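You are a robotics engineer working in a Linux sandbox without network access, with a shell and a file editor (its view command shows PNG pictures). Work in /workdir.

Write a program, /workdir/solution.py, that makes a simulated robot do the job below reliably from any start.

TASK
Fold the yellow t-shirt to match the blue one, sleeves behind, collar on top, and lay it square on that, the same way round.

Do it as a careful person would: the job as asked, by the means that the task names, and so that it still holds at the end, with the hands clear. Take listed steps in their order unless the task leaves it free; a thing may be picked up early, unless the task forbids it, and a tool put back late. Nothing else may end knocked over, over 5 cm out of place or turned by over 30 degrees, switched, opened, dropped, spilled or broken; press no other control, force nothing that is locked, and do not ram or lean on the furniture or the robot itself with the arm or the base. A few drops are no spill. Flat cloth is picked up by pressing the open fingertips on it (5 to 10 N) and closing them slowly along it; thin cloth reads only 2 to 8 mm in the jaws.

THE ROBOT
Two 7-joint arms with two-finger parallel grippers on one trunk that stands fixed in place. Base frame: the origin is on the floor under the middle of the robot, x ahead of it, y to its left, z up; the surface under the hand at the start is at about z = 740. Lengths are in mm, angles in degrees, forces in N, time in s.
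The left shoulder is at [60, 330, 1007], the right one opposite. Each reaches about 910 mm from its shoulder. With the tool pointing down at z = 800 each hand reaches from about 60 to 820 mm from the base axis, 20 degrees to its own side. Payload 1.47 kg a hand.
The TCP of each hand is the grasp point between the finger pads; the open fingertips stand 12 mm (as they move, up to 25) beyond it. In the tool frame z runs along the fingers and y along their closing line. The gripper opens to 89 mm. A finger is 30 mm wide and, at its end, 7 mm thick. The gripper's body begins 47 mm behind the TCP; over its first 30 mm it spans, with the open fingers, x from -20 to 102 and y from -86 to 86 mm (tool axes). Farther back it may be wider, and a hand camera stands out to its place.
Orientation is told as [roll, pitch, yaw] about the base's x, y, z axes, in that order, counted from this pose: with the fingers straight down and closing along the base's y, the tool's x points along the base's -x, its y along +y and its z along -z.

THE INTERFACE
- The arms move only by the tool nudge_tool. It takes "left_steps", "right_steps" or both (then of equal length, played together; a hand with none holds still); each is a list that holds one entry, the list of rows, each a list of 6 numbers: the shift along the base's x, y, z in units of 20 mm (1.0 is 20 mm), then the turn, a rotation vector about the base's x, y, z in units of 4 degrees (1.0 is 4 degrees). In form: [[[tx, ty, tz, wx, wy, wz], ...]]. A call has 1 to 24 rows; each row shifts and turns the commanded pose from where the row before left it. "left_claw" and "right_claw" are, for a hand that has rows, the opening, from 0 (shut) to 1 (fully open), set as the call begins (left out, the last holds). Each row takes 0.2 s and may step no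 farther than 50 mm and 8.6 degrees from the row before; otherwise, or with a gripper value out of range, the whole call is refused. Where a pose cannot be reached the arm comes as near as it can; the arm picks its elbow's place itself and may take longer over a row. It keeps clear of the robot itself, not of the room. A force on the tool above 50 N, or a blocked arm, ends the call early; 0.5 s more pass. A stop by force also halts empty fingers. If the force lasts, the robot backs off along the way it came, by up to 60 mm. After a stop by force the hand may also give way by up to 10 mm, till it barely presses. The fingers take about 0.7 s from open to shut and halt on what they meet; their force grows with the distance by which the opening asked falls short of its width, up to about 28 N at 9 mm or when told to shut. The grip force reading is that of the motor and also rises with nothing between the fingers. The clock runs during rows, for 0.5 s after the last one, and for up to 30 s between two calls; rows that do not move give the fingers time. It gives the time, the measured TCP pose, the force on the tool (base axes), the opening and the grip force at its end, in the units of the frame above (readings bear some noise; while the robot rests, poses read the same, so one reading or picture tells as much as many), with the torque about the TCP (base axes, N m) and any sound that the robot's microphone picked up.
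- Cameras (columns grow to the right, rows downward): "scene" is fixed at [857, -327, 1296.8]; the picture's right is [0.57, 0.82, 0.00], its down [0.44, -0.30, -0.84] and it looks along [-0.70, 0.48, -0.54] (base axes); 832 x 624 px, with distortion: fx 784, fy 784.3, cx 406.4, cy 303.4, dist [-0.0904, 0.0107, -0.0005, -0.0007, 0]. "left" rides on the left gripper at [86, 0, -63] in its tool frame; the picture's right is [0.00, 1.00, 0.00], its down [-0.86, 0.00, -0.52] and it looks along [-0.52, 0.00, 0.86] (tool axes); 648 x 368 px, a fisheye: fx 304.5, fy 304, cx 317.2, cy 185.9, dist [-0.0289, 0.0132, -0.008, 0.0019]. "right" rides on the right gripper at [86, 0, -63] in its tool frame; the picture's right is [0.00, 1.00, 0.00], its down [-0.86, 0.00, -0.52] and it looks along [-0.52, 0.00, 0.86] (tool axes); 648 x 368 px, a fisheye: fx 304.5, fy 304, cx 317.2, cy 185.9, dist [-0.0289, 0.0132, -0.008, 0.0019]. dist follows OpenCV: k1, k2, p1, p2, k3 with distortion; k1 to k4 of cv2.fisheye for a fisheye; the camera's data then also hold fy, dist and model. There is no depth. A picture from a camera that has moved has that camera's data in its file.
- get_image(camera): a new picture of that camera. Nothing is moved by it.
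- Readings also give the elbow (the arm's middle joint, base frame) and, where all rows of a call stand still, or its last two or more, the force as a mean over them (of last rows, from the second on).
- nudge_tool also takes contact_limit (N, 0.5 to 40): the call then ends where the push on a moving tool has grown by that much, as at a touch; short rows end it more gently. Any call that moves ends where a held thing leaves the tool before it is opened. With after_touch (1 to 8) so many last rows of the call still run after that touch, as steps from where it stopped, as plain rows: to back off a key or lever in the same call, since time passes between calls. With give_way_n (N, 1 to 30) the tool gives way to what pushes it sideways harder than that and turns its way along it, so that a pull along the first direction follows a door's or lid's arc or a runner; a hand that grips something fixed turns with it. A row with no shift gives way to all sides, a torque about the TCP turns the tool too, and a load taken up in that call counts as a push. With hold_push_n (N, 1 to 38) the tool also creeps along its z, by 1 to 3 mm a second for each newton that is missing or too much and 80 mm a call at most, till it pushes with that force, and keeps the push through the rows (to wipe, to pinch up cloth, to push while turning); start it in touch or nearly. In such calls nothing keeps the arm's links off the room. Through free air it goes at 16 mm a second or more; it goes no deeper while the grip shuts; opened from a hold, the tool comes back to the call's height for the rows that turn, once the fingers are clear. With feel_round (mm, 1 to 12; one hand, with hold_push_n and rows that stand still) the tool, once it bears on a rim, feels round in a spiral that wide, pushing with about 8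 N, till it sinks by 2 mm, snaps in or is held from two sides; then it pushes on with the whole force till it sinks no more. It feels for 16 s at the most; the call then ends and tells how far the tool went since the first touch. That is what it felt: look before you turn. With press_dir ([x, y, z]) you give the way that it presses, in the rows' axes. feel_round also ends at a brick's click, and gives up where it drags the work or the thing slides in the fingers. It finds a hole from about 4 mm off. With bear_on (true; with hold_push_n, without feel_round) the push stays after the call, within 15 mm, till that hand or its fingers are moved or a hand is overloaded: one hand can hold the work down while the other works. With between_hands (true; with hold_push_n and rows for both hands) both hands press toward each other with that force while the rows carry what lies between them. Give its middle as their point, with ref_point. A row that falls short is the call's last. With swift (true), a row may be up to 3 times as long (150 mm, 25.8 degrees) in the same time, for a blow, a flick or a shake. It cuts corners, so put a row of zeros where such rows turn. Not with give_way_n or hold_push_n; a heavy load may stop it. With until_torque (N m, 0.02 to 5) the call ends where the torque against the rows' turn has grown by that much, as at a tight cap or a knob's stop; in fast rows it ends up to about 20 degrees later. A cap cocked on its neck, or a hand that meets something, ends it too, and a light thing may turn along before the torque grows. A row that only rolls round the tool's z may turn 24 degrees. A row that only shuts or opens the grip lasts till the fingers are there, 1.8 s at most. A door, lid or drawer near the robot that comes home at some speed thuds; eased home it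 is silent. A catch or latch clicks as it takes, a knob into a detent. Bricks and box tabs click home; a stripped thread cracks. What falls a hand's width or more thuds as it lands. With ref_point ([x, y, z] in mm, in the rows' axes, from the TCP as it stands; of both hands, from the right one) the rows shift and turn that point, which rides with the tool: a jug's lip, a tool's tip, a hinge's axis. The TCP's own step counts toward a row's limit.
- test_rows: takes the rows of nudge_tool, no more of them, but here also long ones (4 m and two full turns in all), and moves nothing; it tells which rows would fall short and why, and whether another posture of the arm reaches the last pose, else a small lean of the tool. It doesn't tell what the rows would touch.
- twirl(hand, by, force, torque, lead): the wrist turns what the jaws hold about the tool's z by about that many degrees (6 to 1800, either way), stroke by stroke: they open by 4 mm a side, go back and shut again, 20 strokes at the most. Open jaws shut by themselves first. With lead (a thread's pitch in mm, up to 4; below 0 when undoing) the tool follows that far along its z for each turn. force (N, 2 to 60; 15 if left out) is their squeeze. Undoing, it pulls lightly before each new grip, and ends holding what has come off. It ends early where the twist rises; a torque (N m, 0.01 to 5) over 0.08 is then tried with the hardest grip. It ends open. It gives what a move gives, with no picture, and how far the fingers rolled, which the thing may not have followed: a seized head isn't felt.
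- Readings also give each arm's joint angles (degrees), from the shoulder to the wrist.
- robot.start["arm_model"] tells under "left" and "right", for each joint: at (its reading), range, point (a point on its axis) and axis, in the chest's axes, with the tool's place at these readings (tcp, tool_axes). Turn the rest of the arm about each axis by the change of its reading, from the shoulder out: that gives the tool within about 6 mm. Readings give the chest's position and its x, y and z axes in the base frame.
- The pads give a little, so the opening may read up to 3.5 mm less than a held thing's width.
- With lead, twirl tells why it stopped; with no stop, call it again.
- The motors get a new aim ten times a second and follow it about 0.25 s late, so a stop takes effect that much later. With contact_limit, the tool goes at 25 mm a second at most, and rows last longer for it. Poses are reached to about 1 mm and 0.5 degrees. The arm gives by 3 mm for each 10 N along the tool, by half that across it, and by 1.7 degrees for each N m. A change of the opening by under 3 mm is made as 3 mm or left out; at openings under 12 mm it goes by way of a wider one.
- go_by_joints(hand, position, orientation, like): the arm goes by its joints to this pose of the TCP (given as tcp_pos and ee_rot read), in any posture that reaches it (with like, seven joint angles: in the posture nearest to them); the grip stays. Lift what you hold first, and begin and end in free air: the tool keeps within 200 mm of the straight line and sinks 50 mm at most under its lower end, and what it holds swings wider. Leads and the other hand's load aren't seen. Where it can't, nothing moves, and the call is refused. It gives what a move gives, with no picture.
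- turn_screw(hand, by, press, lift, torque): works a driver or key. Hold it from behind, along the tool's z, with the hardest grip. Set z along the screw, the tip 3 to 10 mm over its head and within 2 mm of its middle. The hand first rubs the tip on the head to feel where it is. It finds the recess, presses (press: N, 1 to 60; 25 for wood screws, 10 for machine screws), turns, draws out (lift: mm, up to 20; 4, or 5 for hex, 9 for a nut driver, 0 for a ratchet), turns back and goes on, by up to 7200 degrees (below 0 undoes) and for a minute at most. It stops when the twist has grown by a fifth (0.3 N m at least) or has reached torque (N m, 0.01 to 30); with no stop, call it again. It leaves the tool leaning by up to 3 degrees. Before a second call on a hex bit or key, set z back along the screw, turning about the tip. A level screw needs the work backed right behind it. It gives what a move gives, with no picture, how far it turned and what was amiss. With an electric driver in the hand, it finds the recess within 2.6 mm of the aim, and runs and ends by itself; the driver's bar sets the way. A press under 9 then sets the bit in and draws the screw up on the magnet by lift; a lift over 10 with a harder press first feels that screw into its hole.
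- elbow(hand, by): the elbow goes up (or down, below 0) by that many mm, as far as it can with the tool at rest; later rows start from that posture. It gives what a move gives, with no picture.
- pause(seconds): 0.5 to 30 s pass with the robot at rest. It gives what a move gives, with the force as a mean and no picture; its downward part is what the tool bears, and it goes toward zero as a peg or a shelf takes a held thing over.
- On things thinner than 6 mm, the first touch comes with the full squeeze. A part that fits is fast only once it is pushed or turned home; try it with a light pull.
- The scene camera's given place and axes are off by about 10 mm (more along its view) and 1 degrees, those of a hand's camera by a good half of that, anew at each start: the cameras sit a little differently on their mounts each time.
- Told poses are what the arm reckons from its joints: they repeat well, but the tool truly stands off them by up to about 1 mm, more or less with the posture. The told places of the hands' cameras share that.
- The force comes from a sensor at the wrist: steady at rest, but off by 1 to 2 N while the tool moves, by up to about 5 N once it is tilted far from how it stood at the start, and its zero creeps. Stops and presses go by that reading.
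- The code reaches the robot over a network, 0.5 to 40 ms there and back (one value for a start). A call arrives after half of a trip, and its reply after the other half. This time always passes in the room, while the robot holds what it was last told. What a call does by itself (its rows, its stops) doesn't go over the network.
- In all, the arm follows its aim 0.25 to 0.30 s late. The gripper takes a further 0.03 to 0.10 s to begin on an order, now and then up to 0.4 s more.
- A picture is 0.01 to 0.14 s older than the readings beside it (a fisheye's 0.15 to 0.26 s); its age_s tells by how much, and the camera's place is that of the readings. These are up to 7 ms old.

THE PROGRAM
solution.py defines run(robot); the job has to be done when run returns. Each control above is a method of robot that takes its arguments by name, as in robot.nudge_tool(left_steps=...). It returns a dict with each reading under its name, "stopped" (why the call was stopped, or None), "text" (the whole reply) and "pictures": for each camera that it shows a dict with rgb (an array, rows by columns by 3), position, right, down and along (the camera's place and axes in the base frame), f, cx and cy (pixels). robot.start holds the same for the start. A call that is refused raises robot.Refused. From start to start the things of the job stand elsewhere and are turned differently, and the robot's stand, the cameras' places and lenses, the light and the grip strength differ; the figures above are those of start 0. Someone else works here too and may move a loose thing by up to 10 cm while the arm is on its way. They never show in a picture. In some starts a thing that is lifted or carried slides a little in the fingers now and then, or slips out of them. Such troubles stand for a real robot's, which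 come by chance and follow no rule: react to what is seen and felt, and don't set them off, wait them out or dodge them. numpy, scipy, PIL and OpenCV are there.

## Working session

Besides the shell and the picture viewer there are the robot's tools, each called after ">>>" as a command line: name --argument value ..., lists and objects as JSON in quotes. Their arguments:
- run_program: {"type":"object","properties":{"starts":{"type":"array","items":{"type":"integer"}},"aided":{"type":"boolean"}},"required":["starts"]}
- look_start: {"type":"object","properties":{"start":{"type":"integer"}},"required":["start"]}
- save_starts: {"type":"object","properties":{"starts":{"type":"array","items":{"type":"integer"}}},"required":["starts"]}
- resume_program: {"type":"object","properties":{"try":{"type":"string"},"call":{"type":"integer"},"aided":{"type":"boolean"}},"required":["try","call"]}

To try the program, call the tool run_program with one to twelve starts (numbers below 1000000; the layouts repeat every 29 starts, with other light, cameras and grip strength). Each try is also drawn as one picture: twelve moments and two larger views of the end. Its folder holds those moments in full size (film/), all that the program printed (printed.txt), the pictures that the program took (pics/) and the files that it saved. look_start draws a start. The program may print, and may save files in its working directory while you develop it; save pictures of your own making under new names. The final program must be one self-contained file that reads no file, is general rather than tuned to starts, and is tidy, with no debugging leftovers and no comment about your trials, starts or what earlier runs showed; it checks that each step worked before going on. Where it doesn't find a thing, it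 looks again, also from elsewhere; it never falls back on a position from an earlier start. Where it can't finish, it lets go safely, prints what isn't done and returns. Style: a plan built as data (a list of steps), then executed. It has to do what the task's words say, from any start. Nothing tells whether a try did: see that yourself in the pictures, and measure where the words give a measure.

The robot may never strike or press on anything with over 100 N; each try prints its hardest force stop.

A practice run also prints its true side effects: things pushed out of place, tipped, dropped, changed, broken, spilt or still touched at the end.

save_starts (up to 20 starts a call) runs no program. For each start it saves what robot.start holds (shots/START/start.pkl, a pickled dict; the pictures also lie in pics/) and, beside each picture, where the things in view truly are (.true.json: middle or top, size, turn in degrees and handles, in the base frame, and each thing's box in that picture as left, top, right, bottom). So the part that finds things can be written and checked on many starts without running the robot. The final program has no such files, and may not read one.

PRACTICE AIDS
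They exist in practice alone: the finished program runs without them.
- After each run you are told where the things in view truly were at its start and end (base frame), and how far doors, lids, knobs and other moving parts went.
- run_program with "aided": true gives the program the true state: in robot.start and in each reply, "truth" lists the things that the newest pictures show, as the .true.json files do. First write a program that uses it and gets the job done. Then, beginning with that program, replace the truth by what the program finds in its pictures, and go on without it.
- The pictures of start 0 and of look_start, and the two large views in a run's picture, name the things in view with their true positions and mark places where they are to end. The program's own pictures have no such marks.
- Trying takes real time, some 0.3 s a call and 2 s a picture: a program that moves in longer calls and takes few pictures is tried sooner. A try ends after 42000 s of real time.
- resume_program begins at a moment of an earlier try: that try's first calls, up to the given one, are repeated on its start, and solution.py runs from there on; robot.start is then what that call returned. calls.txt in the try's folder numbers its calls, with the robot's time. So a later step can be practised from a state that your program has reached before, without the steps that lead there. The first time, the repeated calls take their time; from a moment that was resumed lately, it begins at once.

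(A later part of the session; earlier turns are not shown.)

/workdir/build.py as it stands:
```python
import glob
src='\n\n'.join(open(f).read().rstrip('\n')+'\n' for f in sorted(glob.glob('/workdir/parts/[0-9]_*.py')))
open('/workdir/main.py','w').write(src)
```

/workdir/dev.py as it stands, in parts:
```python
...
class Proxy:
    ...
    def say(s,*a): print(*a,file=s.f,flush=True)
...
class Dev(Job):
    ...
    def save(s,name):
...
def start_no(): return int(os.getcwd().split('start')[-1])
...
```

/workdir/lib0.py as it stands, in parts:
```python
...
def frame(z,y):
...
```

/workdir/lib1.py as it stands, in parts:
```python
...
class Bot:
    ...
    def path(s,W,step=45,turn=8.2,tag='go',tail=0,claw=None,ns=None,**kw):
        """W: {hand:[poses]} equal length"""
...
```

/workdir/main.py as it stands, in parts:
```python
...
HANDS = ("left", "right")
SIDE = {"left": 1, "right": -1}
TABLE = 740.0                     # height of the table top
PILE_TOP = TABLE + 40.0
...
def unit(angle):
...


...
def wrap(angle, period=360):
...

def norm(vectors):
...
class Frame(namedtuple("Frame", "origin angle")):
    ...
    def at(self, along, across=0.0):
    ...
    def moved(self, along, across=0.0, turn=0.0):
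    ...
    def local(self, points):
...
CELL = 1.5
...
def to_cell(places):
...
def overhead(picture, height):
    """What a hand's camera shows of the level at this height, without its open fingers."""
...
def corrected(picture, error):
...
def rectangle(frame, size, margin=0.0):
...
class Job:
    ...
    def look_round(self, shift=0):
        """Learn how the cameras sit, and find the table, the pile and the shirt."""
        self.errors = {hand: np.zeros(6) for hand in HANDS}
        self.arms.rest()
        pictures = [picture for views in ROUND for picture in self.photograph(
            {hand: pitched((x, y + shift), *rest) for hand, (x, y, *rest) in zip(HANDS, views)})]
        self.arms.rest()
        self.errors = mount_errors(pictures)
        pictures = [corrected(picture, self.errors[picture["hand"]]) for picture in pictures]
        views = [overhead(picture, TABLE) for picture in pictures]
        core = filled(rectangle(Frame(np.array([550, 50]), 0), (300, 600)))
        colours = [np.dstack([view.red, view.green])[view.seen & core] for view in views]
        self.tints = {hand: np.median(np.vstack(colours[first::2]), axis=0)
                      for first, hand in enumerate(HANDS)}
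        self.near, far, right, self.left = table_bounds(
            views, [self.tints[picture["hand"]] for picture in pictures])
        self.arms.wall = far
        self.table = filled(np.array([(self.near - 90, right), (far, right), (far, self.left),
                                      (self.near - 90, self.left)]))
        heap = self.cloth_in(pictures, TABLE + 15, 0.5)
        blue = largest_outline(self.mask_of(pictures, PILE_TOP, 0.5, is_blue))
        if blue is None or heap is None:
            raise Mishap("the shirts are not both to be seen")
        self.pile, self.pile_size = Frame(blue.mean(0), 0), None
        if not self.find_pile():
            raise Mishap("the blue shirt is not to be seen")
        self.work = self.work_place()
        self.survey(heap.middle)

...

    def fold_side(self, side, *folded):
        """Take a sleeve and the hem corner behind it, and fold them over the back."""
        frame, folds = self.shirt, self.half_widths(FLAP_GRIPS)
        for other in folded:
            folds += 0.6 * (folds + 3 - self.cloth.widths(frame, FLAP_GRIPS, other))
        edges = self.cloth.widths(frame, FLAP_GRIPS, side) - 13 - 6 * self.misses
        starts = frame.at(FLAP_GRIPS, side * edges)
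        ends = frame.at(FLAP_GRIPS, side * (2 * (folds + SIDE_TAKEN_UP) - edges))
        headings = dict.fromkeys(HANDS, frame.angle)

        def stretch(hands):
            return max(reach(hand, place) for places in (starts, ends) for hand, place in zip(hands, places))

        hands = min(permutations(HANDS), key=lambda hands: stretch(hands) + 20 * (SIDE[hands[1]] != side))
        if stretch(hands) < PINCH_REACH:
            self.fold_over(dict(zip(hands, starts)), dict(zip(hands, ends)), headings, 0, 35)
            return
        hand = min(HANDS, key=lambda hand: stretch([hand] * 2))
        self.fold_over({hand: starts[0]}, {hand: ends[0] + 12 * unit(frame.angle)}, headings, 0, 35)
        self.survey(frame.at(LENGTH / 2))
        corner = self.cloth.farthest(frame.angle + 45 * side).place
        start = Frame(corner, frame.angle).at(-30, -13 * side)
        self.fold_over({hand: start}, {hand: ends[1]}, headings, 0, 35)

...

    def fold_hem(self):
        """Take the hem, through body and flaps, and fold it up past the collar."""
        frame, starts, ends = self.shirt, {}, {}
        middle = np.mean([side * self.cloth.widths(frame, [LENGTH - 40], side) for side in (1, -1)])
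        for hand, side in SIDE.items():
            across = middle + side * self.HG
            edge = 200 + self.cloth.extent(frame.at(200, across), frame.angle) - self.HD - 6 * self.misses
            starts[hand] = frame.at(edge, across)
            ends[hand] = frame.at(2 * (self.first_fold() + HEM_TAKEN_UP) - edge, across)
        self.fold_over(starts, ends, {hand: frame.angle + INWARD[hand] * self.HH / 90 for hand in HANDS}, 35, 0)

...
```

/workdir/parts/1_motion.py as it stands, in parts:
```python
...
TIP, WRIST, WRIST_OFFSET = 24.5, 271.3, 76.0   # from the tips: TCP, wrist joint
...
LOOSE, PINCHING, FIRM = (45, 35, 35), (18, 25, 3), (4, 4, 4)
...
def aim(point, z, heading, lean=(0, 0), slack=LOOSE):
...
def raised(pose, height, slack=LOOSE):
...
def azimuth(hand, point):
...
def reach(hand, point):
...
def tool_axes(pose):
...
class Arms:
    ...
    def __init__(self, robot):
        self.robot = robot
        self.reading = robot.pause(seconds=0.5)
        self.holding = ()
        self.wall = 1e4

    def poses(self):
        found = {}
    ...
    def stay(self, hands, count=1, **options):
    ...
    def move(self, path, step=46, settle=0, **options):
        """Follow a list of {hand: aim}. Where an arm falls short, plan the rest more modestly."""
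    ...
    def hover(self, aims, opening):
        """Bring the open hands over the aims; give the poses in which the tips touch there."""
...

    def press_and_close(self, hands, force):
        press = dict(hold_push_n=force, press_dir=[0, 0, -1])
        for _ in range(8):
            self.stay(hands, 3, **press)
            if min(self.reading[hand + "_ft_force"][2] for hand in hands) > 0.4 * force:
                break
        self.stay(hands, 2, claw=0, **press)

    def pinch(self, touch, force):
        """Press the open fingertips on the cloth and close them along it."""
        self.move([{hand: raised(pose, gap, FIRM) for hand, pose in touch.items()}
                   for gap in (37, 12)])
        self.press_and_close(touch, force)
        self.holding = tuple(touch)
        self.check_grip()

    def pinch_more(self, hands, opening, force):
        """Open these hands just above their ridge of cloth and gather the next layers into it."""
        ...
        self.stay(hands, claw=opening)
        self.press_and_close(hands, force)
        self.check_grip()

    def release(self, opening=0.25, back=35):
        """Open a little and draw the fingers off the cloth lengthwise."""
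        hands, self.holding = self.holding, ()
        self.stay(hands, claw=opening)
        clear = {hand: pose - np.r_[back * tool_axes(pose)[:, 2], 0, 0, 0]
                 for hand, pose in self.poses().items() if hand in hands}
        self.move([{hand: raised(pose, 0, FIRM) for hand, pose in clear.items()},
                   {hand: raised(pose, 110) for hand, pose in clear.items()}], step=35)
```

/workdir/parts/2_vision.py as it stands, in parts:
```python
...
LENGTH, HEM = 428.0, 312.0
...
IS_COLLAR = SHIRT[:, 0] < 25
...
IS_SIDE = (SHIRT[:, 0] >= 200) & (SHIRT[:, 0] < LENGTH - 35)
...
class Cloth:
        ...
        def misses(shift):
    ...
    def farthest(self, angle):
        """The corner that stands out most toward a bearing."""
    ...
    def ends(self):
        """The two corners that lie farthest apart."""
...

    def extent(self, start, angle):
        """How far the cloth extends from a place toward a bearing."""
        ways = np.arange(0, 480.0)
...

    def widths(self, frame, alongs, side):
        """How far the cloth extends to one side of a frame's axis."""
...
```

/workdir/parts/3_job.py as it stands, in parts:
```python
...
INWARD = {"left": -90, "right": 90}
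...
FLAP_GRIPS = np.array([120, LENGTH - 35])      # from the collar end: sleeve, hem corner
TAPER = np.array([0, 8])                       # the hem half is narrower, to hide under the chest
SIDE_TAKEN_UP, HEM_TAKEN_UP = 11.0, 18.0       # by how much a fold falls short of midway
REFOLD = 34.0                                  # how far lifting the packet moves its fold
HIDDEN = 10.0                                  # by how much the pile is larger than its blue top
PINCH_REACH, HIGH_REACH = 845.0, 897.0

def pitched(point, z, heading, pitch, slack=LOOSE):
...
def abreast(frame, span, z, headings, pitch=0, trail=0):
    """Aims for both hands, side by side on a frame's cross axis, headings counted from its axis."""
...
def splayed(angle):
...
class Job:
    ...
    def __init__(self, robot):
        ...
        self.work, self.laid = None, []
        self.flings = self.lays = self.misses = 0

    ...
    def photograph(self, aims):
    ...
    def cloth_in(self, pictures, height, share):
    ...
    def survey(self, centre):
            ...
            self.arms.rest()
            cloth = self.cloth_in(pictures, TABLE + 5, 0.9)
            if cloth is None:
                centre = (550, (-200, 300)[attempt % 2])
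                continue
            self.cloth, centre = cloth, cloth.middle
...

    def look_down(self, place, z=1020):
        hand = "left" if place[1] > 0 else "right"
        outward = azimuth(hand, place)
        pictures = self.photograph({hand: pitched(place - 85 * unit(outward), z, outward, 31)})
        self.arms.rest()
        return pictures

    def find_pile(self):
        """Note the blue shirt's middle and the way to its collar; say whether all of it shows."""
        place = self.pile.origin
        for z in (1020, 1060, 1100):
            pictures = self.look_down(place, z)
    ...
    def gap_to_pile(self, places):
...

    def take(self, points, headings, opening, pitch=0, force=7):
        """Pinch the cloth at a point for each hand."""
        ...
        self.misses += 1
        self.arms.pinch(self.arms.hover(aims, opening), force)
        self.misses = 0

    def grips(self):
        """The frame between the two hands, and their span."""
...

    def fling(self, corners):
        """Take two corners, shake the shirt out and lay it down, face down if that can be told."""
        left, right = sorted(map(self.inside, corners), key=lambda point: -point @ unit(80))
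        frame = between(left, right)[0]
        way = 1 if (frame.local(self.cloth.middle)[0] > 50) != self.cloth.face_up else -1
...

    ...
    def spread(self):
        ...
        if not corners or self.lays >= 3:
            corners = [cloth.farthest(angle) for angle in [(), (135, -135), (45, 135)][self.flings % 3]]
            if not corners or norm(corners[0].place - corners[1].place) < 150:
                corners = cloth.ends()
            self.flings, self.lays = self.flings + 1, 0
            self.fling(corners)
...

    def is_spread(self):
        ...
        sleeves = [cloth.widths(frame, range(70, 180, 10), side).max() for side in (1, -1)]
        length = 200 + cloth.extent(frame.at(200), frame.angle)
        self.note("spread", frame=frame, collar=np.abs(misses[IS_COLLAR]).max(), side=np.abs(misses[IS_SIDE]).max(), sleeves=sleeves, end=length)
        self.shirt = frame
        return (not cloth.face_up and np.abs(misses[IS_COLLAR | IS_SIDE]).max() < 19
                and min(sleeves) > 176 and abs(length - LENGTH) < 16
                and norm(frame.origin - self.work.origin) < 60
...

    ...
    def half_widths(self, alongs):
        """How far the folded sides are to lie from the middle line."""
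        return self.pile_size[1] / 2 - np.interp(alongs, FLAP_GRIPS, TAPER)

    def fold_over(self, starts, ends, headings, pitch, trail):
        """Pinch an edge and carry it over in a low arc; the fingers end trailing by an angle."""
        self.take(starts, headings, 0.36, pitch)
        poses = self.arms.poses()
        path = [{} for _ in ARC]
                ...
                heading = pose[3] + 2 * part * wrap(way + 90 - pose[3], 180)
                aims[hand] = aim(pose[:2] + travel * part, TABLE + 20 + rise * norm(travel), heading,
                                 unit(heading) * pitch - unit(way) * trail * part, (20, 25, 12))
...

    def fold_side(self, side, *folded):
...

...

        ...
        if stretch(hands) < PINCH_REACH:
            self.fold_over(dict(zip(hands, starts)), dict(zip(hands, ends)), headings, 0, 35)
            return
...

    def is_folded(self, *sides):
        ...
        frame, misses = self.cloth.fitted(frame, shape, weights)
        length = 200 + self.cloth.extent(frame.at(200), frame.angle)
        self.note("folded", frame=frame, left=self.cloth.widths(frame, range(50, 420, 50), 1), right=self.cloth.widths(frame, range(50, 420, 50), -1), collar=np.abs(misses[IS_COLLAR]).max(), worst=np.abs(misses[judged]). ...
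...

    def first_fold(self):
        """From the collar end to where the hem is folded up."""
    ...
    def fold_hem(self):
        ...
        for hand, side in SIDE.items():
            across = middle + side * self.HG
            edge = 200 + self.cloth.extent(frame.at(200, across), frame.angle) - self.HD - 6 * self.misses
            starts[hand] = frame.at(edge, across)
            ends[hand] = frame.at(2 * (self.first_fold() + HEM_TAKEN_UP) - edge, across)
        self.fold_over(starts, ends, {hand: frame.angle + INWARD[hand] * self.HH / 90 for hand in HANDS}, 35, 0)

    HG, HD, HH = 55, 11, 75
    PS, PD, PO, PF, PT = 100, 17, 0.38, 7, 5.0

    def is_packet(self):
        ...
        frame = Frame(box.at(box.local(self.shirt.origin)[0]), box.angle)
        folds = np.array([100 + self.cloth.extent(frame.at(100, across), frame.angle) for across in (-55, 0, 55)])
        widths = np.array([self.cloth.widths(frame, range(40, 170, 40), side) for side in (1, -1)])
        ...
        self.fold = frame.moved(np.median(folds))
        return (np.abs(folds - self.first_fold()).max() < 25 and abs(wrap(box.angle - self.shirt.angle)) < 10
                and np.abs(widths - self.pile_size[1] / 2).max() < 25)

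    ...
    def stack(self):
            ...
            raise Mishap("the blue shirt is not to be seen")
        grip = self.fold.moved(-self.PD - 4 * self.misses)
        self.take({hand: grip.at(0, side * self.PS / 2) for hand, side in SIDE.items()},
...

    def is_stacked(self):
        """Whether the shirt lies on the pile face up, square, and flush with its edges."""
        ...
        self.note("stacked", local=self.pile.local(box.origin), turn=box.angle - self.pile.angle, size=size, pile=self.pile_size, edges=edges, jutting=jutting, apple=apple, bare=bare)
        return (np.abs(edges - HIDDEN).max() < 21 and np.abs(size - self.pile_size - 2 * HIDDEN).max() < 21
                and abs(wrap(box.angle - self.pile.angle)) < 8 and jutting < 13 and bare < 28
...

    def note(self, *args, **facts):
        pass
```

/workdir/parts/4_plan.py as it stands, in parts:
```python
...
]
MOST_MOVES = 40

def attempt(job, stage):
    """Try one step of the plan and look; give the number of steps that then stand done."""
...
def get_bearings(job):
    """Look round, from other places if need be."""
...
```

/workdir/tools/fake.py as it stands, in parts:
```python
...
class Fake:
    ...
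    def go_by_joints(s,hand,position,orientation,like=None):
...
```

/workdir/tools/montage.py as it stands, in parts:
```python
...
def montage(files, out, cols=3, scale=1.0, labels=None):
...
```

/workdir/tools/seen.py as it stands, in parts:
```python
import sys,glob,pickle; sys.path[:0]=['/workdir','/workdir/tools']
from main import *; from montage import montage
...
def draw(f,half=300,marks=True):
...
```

```bash
cd /workdir && cp -r parts /tmp/parts_022 && python3 - <<'E'
import re
def sub(f,a,b,n=1):
    s=open(f).read(); assert s.count(a)>=1,(f,a); assert n==0 or s.count(a)==n,(f,a,s.count(a)); open(f,'w').write(s.replace(a,b))
M='parts/1_motion.py'; V='parts/2_vision.py'; J='parts/3_job.py'; P='parts/4_plan.py'
# --- motion
sub(M,"""        self.holding = ()
        self.wall = 1e4
""","""        self.holding = ()
        self.released_at = np.zeros((1, 2))
        self.wall = 1e4
""")
sub(M,"""            outward = azimuth(hand, place)
            self.reading = self.robot.go_by_joints(
                hand=hand, position=(place + [0, 0, TIP]).tolist(),
                orientation=[0.0, 0.0, float(wrap(outward + 180))],
                like=[-SIDE[hand] * outward, 15, 0, 90, 0, 75, 0])
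""","""            outward = azimuth(hand, place)
            try:
                self.reading = self.robot.go_by_joints(
                    hand=hand, position=(place + [0, 0, TIP]).tolist(),
                    orientation=[0.0, 0.0, float(wrap(outward + 180))],
                    like=[-SIDE[hand] * outward, 15, 0, 90, 0, 75, 0])
            except self.robot.Refused:
                self.move([{hand: aim(place, place[2], outward)}])
""")
sub(M,"""        self.move([{hand: raised(pose, gap, FIRM) for hand, pose in touch.items()}
                   for gap in (37, 12)])
""","""        self.move([{hand: raised(pose, 50, FIRM) for hand, pose in touch.items()}])
        self.move([{hand: raised(pose, 10, FIRM) for hand, pose in touch.items()}], contact_limit=8)
""")
sub(M,'''    def release(self, opening=0.25, back=35):
        """Open a little and draw the fingers off the cloth lengthwise."""
        hands, self.holding = self.holding, ()
        self.stay(hands, claw=opening)
        clear = {hand: pose - np.r_[back * tool_axes(pose)[:, 2], 0, 0, 0]
                 for hand, pose in self.poses().items() if hand in hands}
        self.move([{hand: raised(pose, 0, FIRM) for hand, pose in clear.items()},
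                   {hand: raised(pose, 110) for hand, pose in clear.items()}], step=35)
''','''    def release(self, opening, way=None):
        """Open a little and draw the fingers off the cloth: lengthwise, or the given way."""
        hands, self.holding = self.holding, ()
        self.stay(hands, claw=opening)
        poses = {hand: pose for hand, pose in self.poses().items() if hand in hands}
        self.released_at = np.array([pose[:2] for pose in poses.values()])
        clear = {hand: pose + np.r_[-35 * tool_axes(pose)[:, 2] if way is None else way, 0, 0, 0]
                 for hand, pose in poses.items()}
        self.move([{hand: raised(pose, 0, FIRM) for hand, pose in clear.items()},
                   {hand: raised(pose, 110) for hand, pose in clear.items()}],
                  step=35 if way is None else 22)
''')
# --- vision
sub(V,'''    def extent(self, start, angle):''','''    def sides(self):
        """Pairs of neighbouring corners that stand out."""
        corners = [self.farthest(angle) for angle in range(0, 360, 15)]
        return list(zip(corners, corners[6:] + corners[:6]))

    def extent(self, start, angle):''')
sub(V,'''    def widths(self, frame, alongs, side):''','''    def lengths(self, frame, acrosses):
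        """How far the cloth extends along a frame's axis, at places beside it."""
        return np.array([self.extent(frame.at(0, across), frame.angle) for across in acrosses])

    def widths(self, frame, alongs, side):''')
# --- job
sub(J,"""TAPER = np.array([0, 8])                       # the hem half is narrower, to hide under the chest
SIDE_TAKEN_UP, HEM_TAKEN_UP = 11.0, 18.0       # by how much a fold falls short of midway
REFOLD = 34.0                                  # how far lifting the packet moves its fold
HIDDEN = 10.0                                  # by how much the pile is larger than its blue top
""","""TUCK = np.array([5, 12])                       # folded in farther there, as the folds spring back
TAKEN_UP = 11.0                                # by how much a fold falls short of midway
REFOLD = 26.0                                  # how far lifting the packet moves its fold
HIDDEN = 11.0                                  # by how much the pile is larger than its blue top
""")
sub(J,"self.flings = self.lays = self.misses = 0","self.flings = self.lays = self.stacks = self.misses = 0")
sub(J,"""            cloth = self.cloth_in(pictures, TABLE + 5, 0.9)
""","""            cloth = self.cloth_in(pictures, TABLE + 5, 0.9)
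            if cloth is not None and self.gap_to_pile(cloth.middle) == 0:
                cloth = self.cloth_in(pictures, PILE_TOP + 12, 0.9)
""")
sub(J,'''    def fling(self, corners):
        """Take two corners, shake the shirt out and lay it down, face down if that can be told."""
        left, right = sorted(map(self.inside, corners), key=lambda point: -point @ unit(80))
        frame''','''    def shared_out(self, corners):
        """Where the left and the right hand pinch two corners."""
        return sorted(map(self.inside, corners), key=lambda point: -point @ unit(80))

    def merit(self, corners):
        """Best to shake by are corners far apart, within reach, and not those held last."""
        points = self.shared_out(corners)
        stale = sum(norm(self.arms.released_at - point).min() < 70 for point in points)
        strain = max(reach(hand, point) for hand, point in zip(HANDS, points)) - PINCH_REACH
        return norm(points[0] - points[1]) - 120 * stale - 1000 * (strain > 0 or corners[0] is corners[1])

    def fling(self, corners):
        """Take two corners, shake the shirt out and lay it down, face down if that can be told."""
        left, right = self.shared_out(corners)
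        frame''')
sub(J,"""            corners = [cloth.farthest(angle) for angle in [(), (135, -135), (45, 135)][self.flings % 3]]
            if not corners or norm(corners[0].place - corners[1].place) < 150:
                corners = cloth.ends()
""","""            corners = max(cloth.sides(), key=self.merit) if self.flings % 5 else cloth.ends()
""")
sub(J,"""        length = 200 + cloth.extent(frame.at(200), frame.angle)
        self.note("spread", frame=frame, collar=np.abs(misses[IS_COLLAR]).max(), side=np.abs(misses[IS_SIDE]).max(), sleeves=sleeves, end=length)
""","""        lengths = cloth.lengths(frame, (-120, 0, 120))
        self.note("spread", frame=frame, collar=np.abs(misses[IS_COLLAR]).max(), side=np.abs(misses[IS_SIDE]).max(), sleeves=sleeves, end=lengths)
""")
sub(J,"abs(length - LENGTH) < 16","np.abs(lengths - LENGTH).max() < 15")
sub(J,"FLAP_GRIPS, TAPER)","FLAP_GRIPS, TUCK)")
sub(J,"def fold_over(self, starts, ends, headings, pitch, trail):","def fold_over(self, starts, ends, headings, height, pitch=0, trail=0):")
sub(J,"TABLE + 20 + rise * norm(travel), heading,","TABLE + height + rise * norm(travel), heading,")
sub(J,"headings, 0, 35)","headings, 20, trail=35)",3)
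sub(J,"SIDE_TAKEN_UP","TAKEN_UP"); sub(J,"HEM_TAKEN_UP","TAKEN_UP")
sub(J,"length = 200 + self.cloth.extent(frame.at(200), frame.angle)","length = self.cloth.extent(frame.origin, frame.angle)")
sub(J,"""            across = middle + side * self.HG
            edge = 200 + self.cloth.extent(frame.at(200, across), frame.angle) - self.HD - 6 * self.misses
""","""            across = middle + side * 55
            edge = self.cloth.extent(frame.at(0, across), frame.angle) - 11 - 6 * self.misses
""")
sub(J,"""        self.fold_over(starts, ends, {hand: frame.angle + INWARD[hand] * self.HH / 90 for hand in HANDS}, 35, 0)

    HG, HD, HH = 55, 11, 75
    PS, PD, PO, PF, PT = 100, 17, 0.38, 7, 5.0
""","""        headings = {hand: frame.angle + turn for hand, turn in splayed(75).items()}
        self.fold_over(starts, ends, headings, 25, pitch=35)
""")
sub(J,"folds = np.array([100 + self.cloth.extent(frame.at(100, across), frame.angle) for across in (-55, 0, 55)])","folds = self.cloth.lengths(frame, (-55, 0, 55))")
sub(J,"""np.abs(folds - self.first_fold()).max() < 25 and abs(wrap(box.angle - self.shirt.angle)) < 10
                and np.abs(widths - self.pile_size[1] / 2).max() < 25)""","""np.abs(folds - self.first_fold()).max() < 20
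                and abs(wrap(box.angle - self.shirt.angle)) < 10
                and np.abs(widths - self.half_widths(0)).max() < 22)""")
s=open(J).read(); a=s.index("        grip = self.fold.moved(-self.PD"); b=s.index("    def is_stacked")
s=s[:a]+'''        grip = self.fold.moved(-17 - 4 * min(self.misses, 2))
        self.take({hand: grip.at(0, side * 58) for hand, side in SIDE.items()},
                  {hand: grip.angle + INWARD[hand] for hand in HANDS}, 0.38, 35)
        thin = [hand for hand in HANDS if self.arms.reading[hand + "_grip_width"] < 5]
        if thin:
            self.arms.pinch_more(thin, 0.38)
        span = self.grips()[1] + 1
        length = self.shirt.local(self.fold.origin)[0] + REFOLD
        self.arms.move([abreast(grip.moved(along), span, TABLE + height, INWARD, 35) for along, height
                        in [(-15, 78), (-60, 168), (-95, 250), (-80, length + 82)]], step=35)

        def over(along, height, trail=0):
            return abreast(self.pile.moved(along), span, PILE_TOP + height, INWARD, 35, trail)

        # Where the hands cannot get over the pile's far end, the collar is swung out to it.
        far = max(along for along in range(0, 121, 3) if along == 0 or max(
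            reach(hand, wish) for hand, wish in over(along, 0).items()) < HIGH_REACH)
        swing = (120 - far) * self.SW
        self.arms.move([over(far - 2 * swing, length + rise) for rise in (42, 19)], settle=2)
        self.arms.move([over(far - swing, length + 19), over(far, length + 19),
                        over(far - 2, length - 20), over(far - 18, length - 62)], step=70, swift=True)
        end = 32 - length / 2
        self.arms.move([over(end + 103, 128), over(end + 42, 75, 10), over(end, 28, 25)], step=25)
        self.stacks += 1
        self.arms.release(0.3, np.r_[-37 * unit(self.pile.angle), 3])

    SW = 0.75

'''+s[b:]
a=s.index("        return (np.abs(edges - HIDDEN)"); b=s.index("    def note")
s=s[:a]+'''        faults = [np.abs(edges - HIDDEN / 2).max() / 19, np.abs(size - self.pile_size - HIDDEN).max() / 15,
                  abs(wrap(box.angle - self.pile.angle)) / 7, jutting / 11, bare / 22, abs(apple[1]) / 14]
        self.note("faults", faults=100 * np.array(faults))
        return apple[0] < 0 and max(faults) < min(0.85 + 0.15 * self.stacks, 1.4)

'''+s[b:]
open(J,'w').write(s)
sub(J,"def take(self, points, headings, opening, pitch=0, force=7):","def take(self, points, headings, opening, pitch=0):")
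sub(J,"self.arms.hover(aims, opening), force)","self.arms.hover(aims, opening))")
sub(M,"def press_and_close(self, hands, force):\n        press = dict(hold_push_n=force,","def press_and_close(self, hands, force=7):\n        press = dict(hold_push_n=force,")
sub(M,"def pinch(self, touch, force):","def pinch(self, touch):"); sub(M,"self.press_and_close(touch, force)","self.press_and_close(touch)")
sub(M,"def pinch_more(self, hands, opening, force):","def pinch_more(self, hands, opening):"); sub(M,"self.press_and_close(hands, force)\n","self.press_and_close(hands)\n")
sub(P,"MOST_MOVES = 40","MOST_MOVES = 48")
E
python3 build.py && timeout 560 python3 tools/t1.py 18 4 6 2>&1 | tail -12 | cut -c1-400
```

```text
18 table 283 pile [ 614. -327.] -26 work Frame(origin=array([323.,   0.]), angle=0) 9
False
17
4 table 349 pile [566.  19.] -28 work Frame(origin=array([359., 420.]), angle=-25) 9
False
18
6 table 349 pile [ 634. -193.] 28 work Frame(origin=array([359., 120.]), angle=0) 9
False
17
```

```bash
cd /workdir && cat > tools/ed.py <<'E'
def sub(f,a,b,n=1):
    s=open(f).read(); assert s.count(a)>=1,(f,a); assert n==0 or s.count(a)==n,(f,a,s.count(a)); open(f,'w').write(s.replace(a,b))
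M='/workdir/parts/1_motion.py'; V='/workdir/parts/2_vision.py'; J='/workdir/parts/3_job.py'; P='/workdir/parts/4_plan.py'; H='/workdir/parts/0_head.py'
E
python3 - <<'E'
import sys; sys.path.insert(0,'tools')
from ed import *
sub(J,"""over(far - 2, length - 20), over(far - 18, length - 62)], step=70, swift=True)""","""over(far - 2, length - 20), over(far - 36 + 0.3 * swing, length - 47 - 0.3 * swing)],
                       step=75, swift=True)""")
sub(J,"""        self.take(starts, headings, 0.36, pitch)
""","""        self.laid = []
        self.take(starts, headings, 0.36, pitch)
""")
E
python3 build.py; cat > solution.py <<'E'
import sys; sys.path.insert(0,'/workdir')
from dev import *
def run(robot):
    n=start_no(); j=Dev(robot); j.p.extra=('stack/move',); j.SW={53:.95}.get(n,.75); fail={60:3,46:4}.get(n,5)
    get_bearings(j); j.say('table',j.near,j.arms.wall,j.left,'pile',np.round(j.pile.origin),round(j.pile.angle),j.pile_size,'work',j.work)
    stage=0; failed=False
    for k in range(16):
        new=attempt(j,stage); j.say('STAGE',stage,'->',new); print(stage,'->',new,end='; ')
        stacked=stage==4 and new!=4
        if stacked: j.photograph({'left':pitched(j.pile.at(-60,210),900,j.pile.angle-75,70)})
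        if not failed and (new==fail or stacked): failed=True; new=0; j.laid=[]
        elif failed and (stacked or (j.stacks and new==1)): break
        stage=new; j.save(f's{stage}_{k}')
E
```

```text
(no output)
```

>>> run_program --starts '[47,53,32,33,60,46]' --aided true

```text
start 47: the program ran to its end; ended at 861 s after 403 calls; force stops 0; side effects: none; picture: runs/023_start47/film.png
truly, at the start (base frame, mm): yellow t-shirt middle [478.0, -27.0, 766.0], its own corners (two of the hem, then the upper outer ends) [[497.0, -29.0, 741.0], [450.0, 19.0, 741.0], [420.0, 48.0, 745.0], [560.0, -82.0, 741.0]], the middle of its top edge [449.0, 85.0, 741.0], 24% lying open; folded blue t-shirt middle [619.0, -329.0, 771.0], turned -116.0 degrees; folded green t-shirt middle [628.0, -324.0, 750.0], turned -118.0 degrees
truly, at the end (base frame, mm): yellow t-shirt middle [716.0, 34.0, 749.0], its own corners (two of the hem, then the upper outer ends) [[741.0, 307.0, 747.0], [596.0, 163.0, 744.0], [785.0, -139.0, 750.0], [651.0, 25.0, 764.0]], the middle of its top edge [729.0, -151.0, 748.0], 42% lying open; folded blue t-shirt middle [619.0, -328.0, 771.0], turned -114.0 degrees; folded green t-shirt middle [628.0, -324.0, 750.0], turned -117.0 degrees
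0 -> 0; 0 -> 0; 0 -> 1; 1 -> 2; 2 -> 3; 3 -> 4; 4 -> 5; 0 -> 0; 0 -> 0; 0 -> 0; 0 -> 0; 0 -> 0; 0 -> 0; 0 -> 0; 0 -> 0; 0 -> 0;

start 53: the program ran to its end; ended at 824 s after 399 calls; force stops 0; side effects: none; picture: runs/023_start53/film.png
truly, at the start (base frame, mm): yellow t-shirt middle [489.0, -6.0, 766.0], its own corners (two of the hem, then the upper outer ends) [[507.0, -12.0, 741.0], [470.0, 43.0, 741.0], [446.0, 78.0, 745.0], [559.0, -76.0, 741.0]], the middle of its top edge [482.0, 108.0, 741.0], 24% lying open; folded blue t-shirt middle [546.0, -421.0, 771.0], turned -100.0 degrees; folded green t-shirt middle [556.0, -424.0, 750.0], turned -102.0 degrees
truly, at the end (base frame, mm): yellow t-shirt middle [546.0, 5.0, 746.0], its own corners (two of the hem, then the upper outer ends) [[740.0, -141.0, 745.0], [767.0, 132.0, 742.0], [483.0, 178.0, 743.0], [465.0, -151.0, 741.0]], the middle of its top edge [348.0, 17.0, 742.0], 89% lying open; folded blue t-shirt middle [546.0, -422.0, 771.0], turned -100.0 degrees; folded green t-shirt middle [556.0, -424.0, 750.0], turned -102.0 degrees
0 -> 0; 0 -> 0; 0 -> 1; 1 -> 2; 2 -> 3; 3 -> 4; 4 -> 0; 0 -> 0; 0 -> 0; 0 -> 0; 0 -> 0; 0 -> 0; 0 -> 0; 0 -> 0; 0 -> 0; 0 -> 0;

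start 32: the program ran to its end; ended at 826 s after 401 calls; force stops 0; side effects: none; picture: runs/023_start32/film.png
truly, at the start (base frame, mm): yellow t-shirt middle [586.0, -35.0, 766.0], its own corners (two of the hem, then the upper outer ends) [[604.0, -40.0, 741.0], [564.0, 14.0, 741.0], [539.0, 47.0, 745.0], [659.0, -101.0, 741.0]], the middle of its top edge [573.0, 79.0, 741.0], 24% lying open; folded blue t-shirt middle [533.0, -388.0, 771.0], turned -100.0 degrees
truly, at the end (base frame, mm): yellow t-shirt middle [472.0, 54.0, 746.0], its own corners (two of the hem, then the upper outer ends) [[694.0, 203.0, 745.0], [659.0, -107.0, 743.0], [370.0, -171.0, 747.0], [386.0, 306.0, 742.0]], the middle of its top edge [425.0, 55.0, 742.0], 73% lying open; folded blue t-shirt middle [533.0, -388.0, 771.0], turned -100.0 degrees; folded green t-shirt middle [543.0, -390.0, 750.0], turned -103.0 degrees
0 -> 0; 0 -> 0; 0 -> 1; 1 -> 2; 2 -> 3; 3 -> 4; 4 -> 0; 0 -> 0; 0 -> 0; 0 -> 0; 0 -> 0; 0 -> 0; 0 -> 0; 0 -> 0; 0 -> 0; 0 -> 0;

start 33: the program ran to its end; ended at 890 s after 423 calls; force stops 0; side effects: none; picture: runs/023_start33/film.png
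truly, at the start (base frame, mm): yellow t-shirt middle [552.0, 237.0, 766.0], its own corners (two of the hem, then the upper outer ends) [[569.0, 228.0, 741.0], [543.0, 290.0, 741.0], [526.0, 328.0, 745.0], [608.0, 156.0, 741.0]], the middle of its top edge [566.0, 351.0, 741.0], 24% lying open; folded blue t-shirt middle [570.0, 16.0, 771.0], turned -118.0 degrees; folded green t-shirt middle [579.0, 19.0, 750.0], turned -121.0 degrees
truly, at the end (base frame, mm): yellow t-shirt middle [465.0, 467.0, 754.0], its own corners (two of the hem, then the upper outer ends) [[521.0, 230.0, 747.0], [355.0, 366.0, 742.0], [479.0, 597.0, 749.0], [416.0, 378.0, 741.0]], the middle of its top edge [502.0, 564.0, 745.0], 42% lying open
0 -> 0; 0 -> 0; 0 -> 1; 1 -> 2; 2 -> 3; 3 -> 4; 4 -> 0; spread the shirt face down: the right hand has no hold of the cloth
0 -> 0; 0 -> 0; 0 -> 0; 0 -> 0; spread the shirt face down: the right hand has no hold of the cloth
0 -> 0; spread the shirt face down: a place is out of reach
0 -> 0; spread the shirt face down: a place is out of reach
0 -> 0; spread the shirt face down: a place is out of reach
0 -> 0; 0 -> 0;

start 60: the program ran to its end; ended at 943 s after 449 calls; force stops 1, the hardest at 51 N; side effects: tee pile was pushed out of place; picture: runs/023_start60/film.png
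truly, at the start (base frame, mm): yellow t-shirt middle [601.0, 139.0, 766.0], its own corners (two of the hem, then the upper outer ends) [[617.0, 128.0, 741.0], [598.0, 192.0, 741.0], [585.0, 232.0, 745.0], [647.0, 52.0, 741.0]], the middle of its top edge [629.0, 250.0, 741.0], 24% lying open; folded blue t-shirt middle [584.0, -102.0, 771.0], turned -90.0 degrees; folded green t-shirt middle [594.0, -100.0, 750.0], turned -93.0 degrees
truly, at the end (base frame, mm): yellow t-shirt middle [563.0, 219.0, 746.0], its own corners (two of the hem, then the upper outer ends) [[786.0, 291.0, 756.0], [731.0, 47.0, 753.0], [412.0, 71.0, 741.0], [497.0, 439.0, 741.0]], the middle of its top edge [374.0, 260.0, 742.0], 88% lying open
0 -> 0; 0 -> 0; 0 -> 1; 1 -> 2; 2 -> 3; 0 -> 0; 0 -> 0; 0 -> 0; 0 -> 0; 0 -> 0; spread the shirt face down: a move was stopped: stopped in row 2 (right hand): the force on the tool passed its limit at 51 N (the readings are from after the stop); the commanded pose is now the measured one
0 -> 0; 0 -> 0; spread the shirt face down: the right hand has no hold of the cloth
0 -> 0; 0 -> 0; 0 -> 0; 0 -> 0;

start 46: the program ran to its end; ended at 847 s after 383 calls; force stops 0; side effects: none; picture: runs/023_start46/film.png
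truly, at the start (base frame, mm): yellow t-shirt middle [377.0, 361.0, 766.0], its own corners (two of the hem, then the upper outer ends) [[393.0, 352.0, 741.0], [368.0, 414.0, 741.0], [351.0, 453.0, 745.0], [432.0, 279.0, 741.0]], the middle of its top edge [392.0, 475.0, 741.0], 24% lying open; folded blue t-shirt middle [461.0, 21.0, 771.0], turned -73.0 degrees; folded green t-shirt middle [470.0, 32.0, 750.0], turned -75.0 degrees
truly, at the end (base frame, mm): yellow t-shirt middle [643.0, 435.0, 751.0], its own corners (two of the hem, then the upper outer ends) [[577.0, 466.0, 752.0], [690.0, 211.0, 742.0], [448.0, 428.0, 744.0], [611.0, 432.0, 765.0]], the middle of its top edge [545.0, 522.0, 756.0], 40% lying open
0 -> 0; 0 -> 0; 0 -> 0; 0 -> 0; 0 -> 0; 0 -> 0; 0 -> 0; 0 -> 0; 0 -> 0; 0 -> 0; 0 -> 1; 1 -> 2; 2 -> 3; 3 -> 4; 0 -> 0; 0 -> 0;
```

```bash
cd /workdir; python3 tools/tr.py runs/023_start{47,53,32,33} | grep -E "==|hand \[-?[0-9]+, -?[0-9]+\] (8|9)|NOTE" | awk '/==/{n=0} {n++; if(n<=6) print}' | cut -c1-210; grep -h "NOTE faults" runs/023_start*/log.txt;  python3 - <<'E'
import sys,glob,pickle,ast; sys.path[:0]=['/workdir','/workdir/tools']
open('tools/final.py','w').write('''"""final.py OUT dir... : each is_stacked view in the pile's frame, with the true rectangle (or the found one)"""
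import sys,glob,pickle,ast,json; sys.path[:0]=['/workdir','/workdir/tools']
from main import *; from montage import montage
def load(f):
    d=json.load(open(f[:-4]+'.json')); d={k:(np.array(v) if isinstance(v,list) else v) for k,v in d.items()}; d['rgb']=cv2.imread(f)[...,::-1].copy(); return d
ims=[];N=[]
for D in sys.argv[2:]:
    D+='/'; S=pickle.load(open(sorted(glob.glob(D+'*.state'))[0],'rb')); L=open(D+'log.txt').read().splitlines(); P=S['pile']
    for l in [l for l in L if ' pic ' in l and 'is_stacked' in l]:
        f=D+'pics/'+l.split()[-1].replace('.json','.png')
        p=load(f); p=corrected(p,S['errors']['left' if 'left' in f else 'right']); v=overhead(p,794)
        u,w=np.meshgrid(np.arange(155,-155,-.75),np.arange(140,-140,-.75),indexing='ij'); c=to_cell(P.at(u,w)).astype('f4')
        im=cv2.remap(v.rgb,c[...,1],c[...,0],cv2.INTER_CUBIC); im=np.clip(im*1.1,0,255).astype('u1')[...,::-1].copy()
        cv2.rectangle(im,(187-126,204-153),(187+126,204+153),(255,255,255),1); ims.append(im); N.append(D[5:])
montage(ims,sys.argv[1],min(len(ims),5),1,N)
''')
E
python3 tools/final.py /tmp/a.png runs/023_start{47,53,32,33}
```

```text
== runs/023_start47 pile [619.0, -329.0, 771.0] -26.0
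 hand [32, 3] 954 | mid [64, -2] size [121, 180] turn 5 top 962.0 neck [111, 10] 783 own [[84, 72, 789], [65, -80, 788], [30, 47, 811], [31, 21, 822]]
 hand [-87, 4] 807 | mid [-1, 3] size [198, 172] turn 0 top 822.0 neck [102, 8] 783 own [[79, 72, 789], [56, -82, 789], [15, 46, 790], [10, 18, 790]]
   NOTE stacked local=[-10, -3] turn=4 size=[231, 194] pile=[220, 178] edges=[-2, 9, 14, 14] jutting=4 apple=[-47, 9] bare=0
== runs/023_start53 pile [546.0, -421.0, 771.0] -10.0
 hand [39, 2] 946 | mid [54, 1] size [132, 169] turn 17 top 954.0 neck [93, 14] 783 own [[82, 40, 786], [71, -42, 787], [27, -40, 865], [34, 44, 847]]
 hand [-85, 0] 808 | mid [-11, 8] size [181, 161] turn 7 top 825.0 neck [82, 19] 783 own [[78, 46, 787], [65, -44, 788], [-39, -38, 798], [-23, 44, 790]]
   NOTE stacked local=[-11, 3] turn=-4 size=[223, 181] pile=[219, 177] edges=[-11, 6, 14, 4] jutting=3 apple=[-52, -3] bare=25
== runs/023_start32 pile [533.0, -388.0, 771.0] -10.0
 hand [71, 4] 963 | mid [75, 0] size [97, 168] turn -14 top 976.0 neck [118, -23] 768 own [[97, 49, 789], [93, -34, 785], [64, -30, 864], [82, -6, 871]]
 hand [-86, -5] 808 | mid [5, 1] size [207, 178] turn 7 top 823.0 neck [98, -20] 783 own [[82, 51, 791], [77, -34, 788], [-6, -27, 795], [-2, -12, 805]]
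   NOTE stacked local=[-2, -1] turn=-3 size=[223, 185] pile=[221, 177] edges=[-3, 4, 4, 9] jutting=1 apple=[-45, -19] bare=0
== runs/023_start33 pile [570.0, 16.0, 771.0] -28.0
 hand [82, 0] 964 | mid [76, 7] size [82, 164] turn 1 top 978.0 neck [115, -9] 780 own [[100, 78, 780], [95, -28, 791], [71, -48, 849], [78, 32, 854]]
 hand [-85, 0] 808 | mid [-2, 2] size [201, 184] turn -2 top 821.0 neck [99, -6] 783 own [[79, 86, 803], [73, -30, 789], [12, -51, 799], [8, 36, 800]]
   NOTE stacked local=[2, 4] turn=-3 size=[229, 192] pile=[220, 178] edges=[3, 15, 3, 8] jutting=6 apple=[-43, -18] bare=0
   NOTE faults faults=[43, 60, 43, 13, 0, 132]
   NOTE faults faults=[48, 21, 43, 51, 0, 126]
   NOTE faults faults=[44, 34, 50, 35, 0, 61]
   NOTE faults faults=[88, 51, 50, 32, 112, 19]
```

View /tmp/a.png

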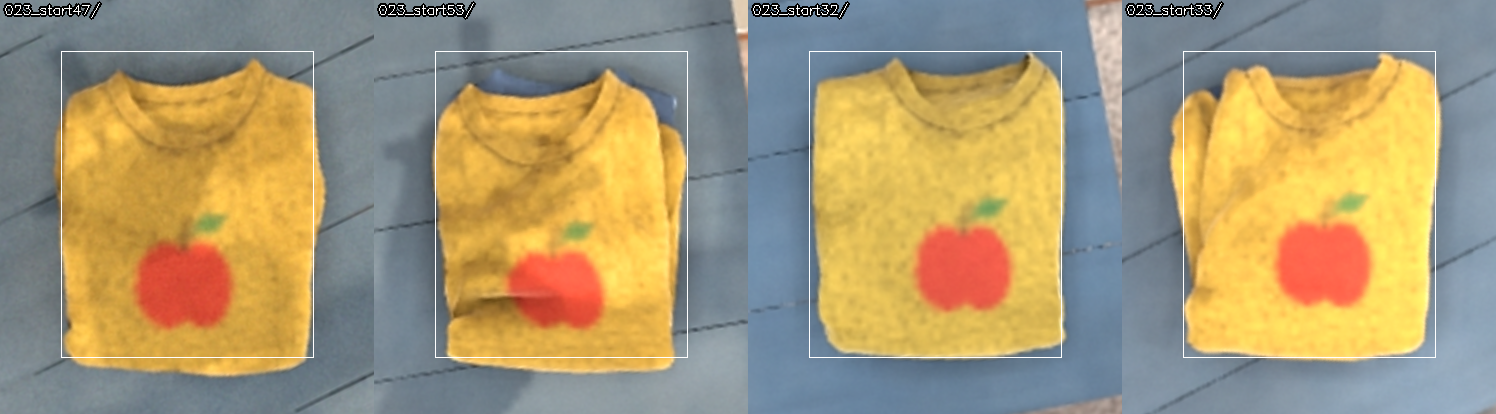

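```bash
cd /workdir && cat > tools/story.py <<'E'
"""story.py OUT cols scale dir[:first_stage_line[:last]]... : the view after every attempt, labelled with the action"""
import sys,re; sys.path[:0]=['/workdir','/workdir/tools']
from seen import *
ims=[];N=[];cols=int(sys.argv[2])
for a in sys.argv[4:]:
    a=a.split(':'); items=[]; act='start'; last=None; grips=[]
    for l in open(a[0]+'/log.txt'):
        m=re.search(r'\] (\w+)/(\w+)',l)
        if m and m[1] in('fold_side','fold_hem','stack') and m[2]!='survey': act=m[1]
        elif m and m[1]=='spread' and m[2] not in('find_pile',): act=m[2]
        if 'press_and_close' in l: g=[np.array(x.split()[:2],float) for x in l.split('|')[1:3] if int(x.split()[2])<830]; grips=g
        m=re.match(r'\s+seen(\d+)',l)
        if m and not stacked: last=m[1]
        stacked='is_stacked' in l or ('TRUE' in l and stacked) if l.strip() else False
        if l.startswith('STAGE') or l.startswith('table'):
            if items: items[-1][2]=grips; items[-1][1]+=' >'+act
            items.append([last,l.split()[-1] if l.startswith('STAGE') else '',[]]); grips=[]
    items=items[int(a[1]) if len(a)>1 else 0:int(a[2]) if len(a)>2 else None]
    for k,lab,g in items:
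        f=f'{a[0]}/seen{k}.pkl'; im,l=draw(f,290); o=pickle.load(open(f,'rb'))['outline']; c=(o.min(0)+o.max(0))/2
        for q in g: cv2.drawMarker(im,tuple(int(v) for v in (im.shape[0]/2-(q-c)/CELL)[::-1]),(255,0,255),cv2.MARKER_CROSS,16,2)
        ims.append(im); N.append(l[4:l.index(' A')]+l[l.index(' @'):]+' '+lab)
    while len(ims)%cols: ims.append(ims[0]*0); N.append('')
montage(ims,sys.argv[1],cols,float(sys.argv[3]),N)
E
sed -i "s/items=\[\]; act='start'/items=[]; stacked=False; act='start'/" tools/story.py; python3 tools/story.py /tmp/a.png 5 0.95 runs/023_start{47,53}:7;  python3 tools/story.py /tmp/b.png 5 0.95 runs/023_start{32,33}:7
```

```text
(no output)
```

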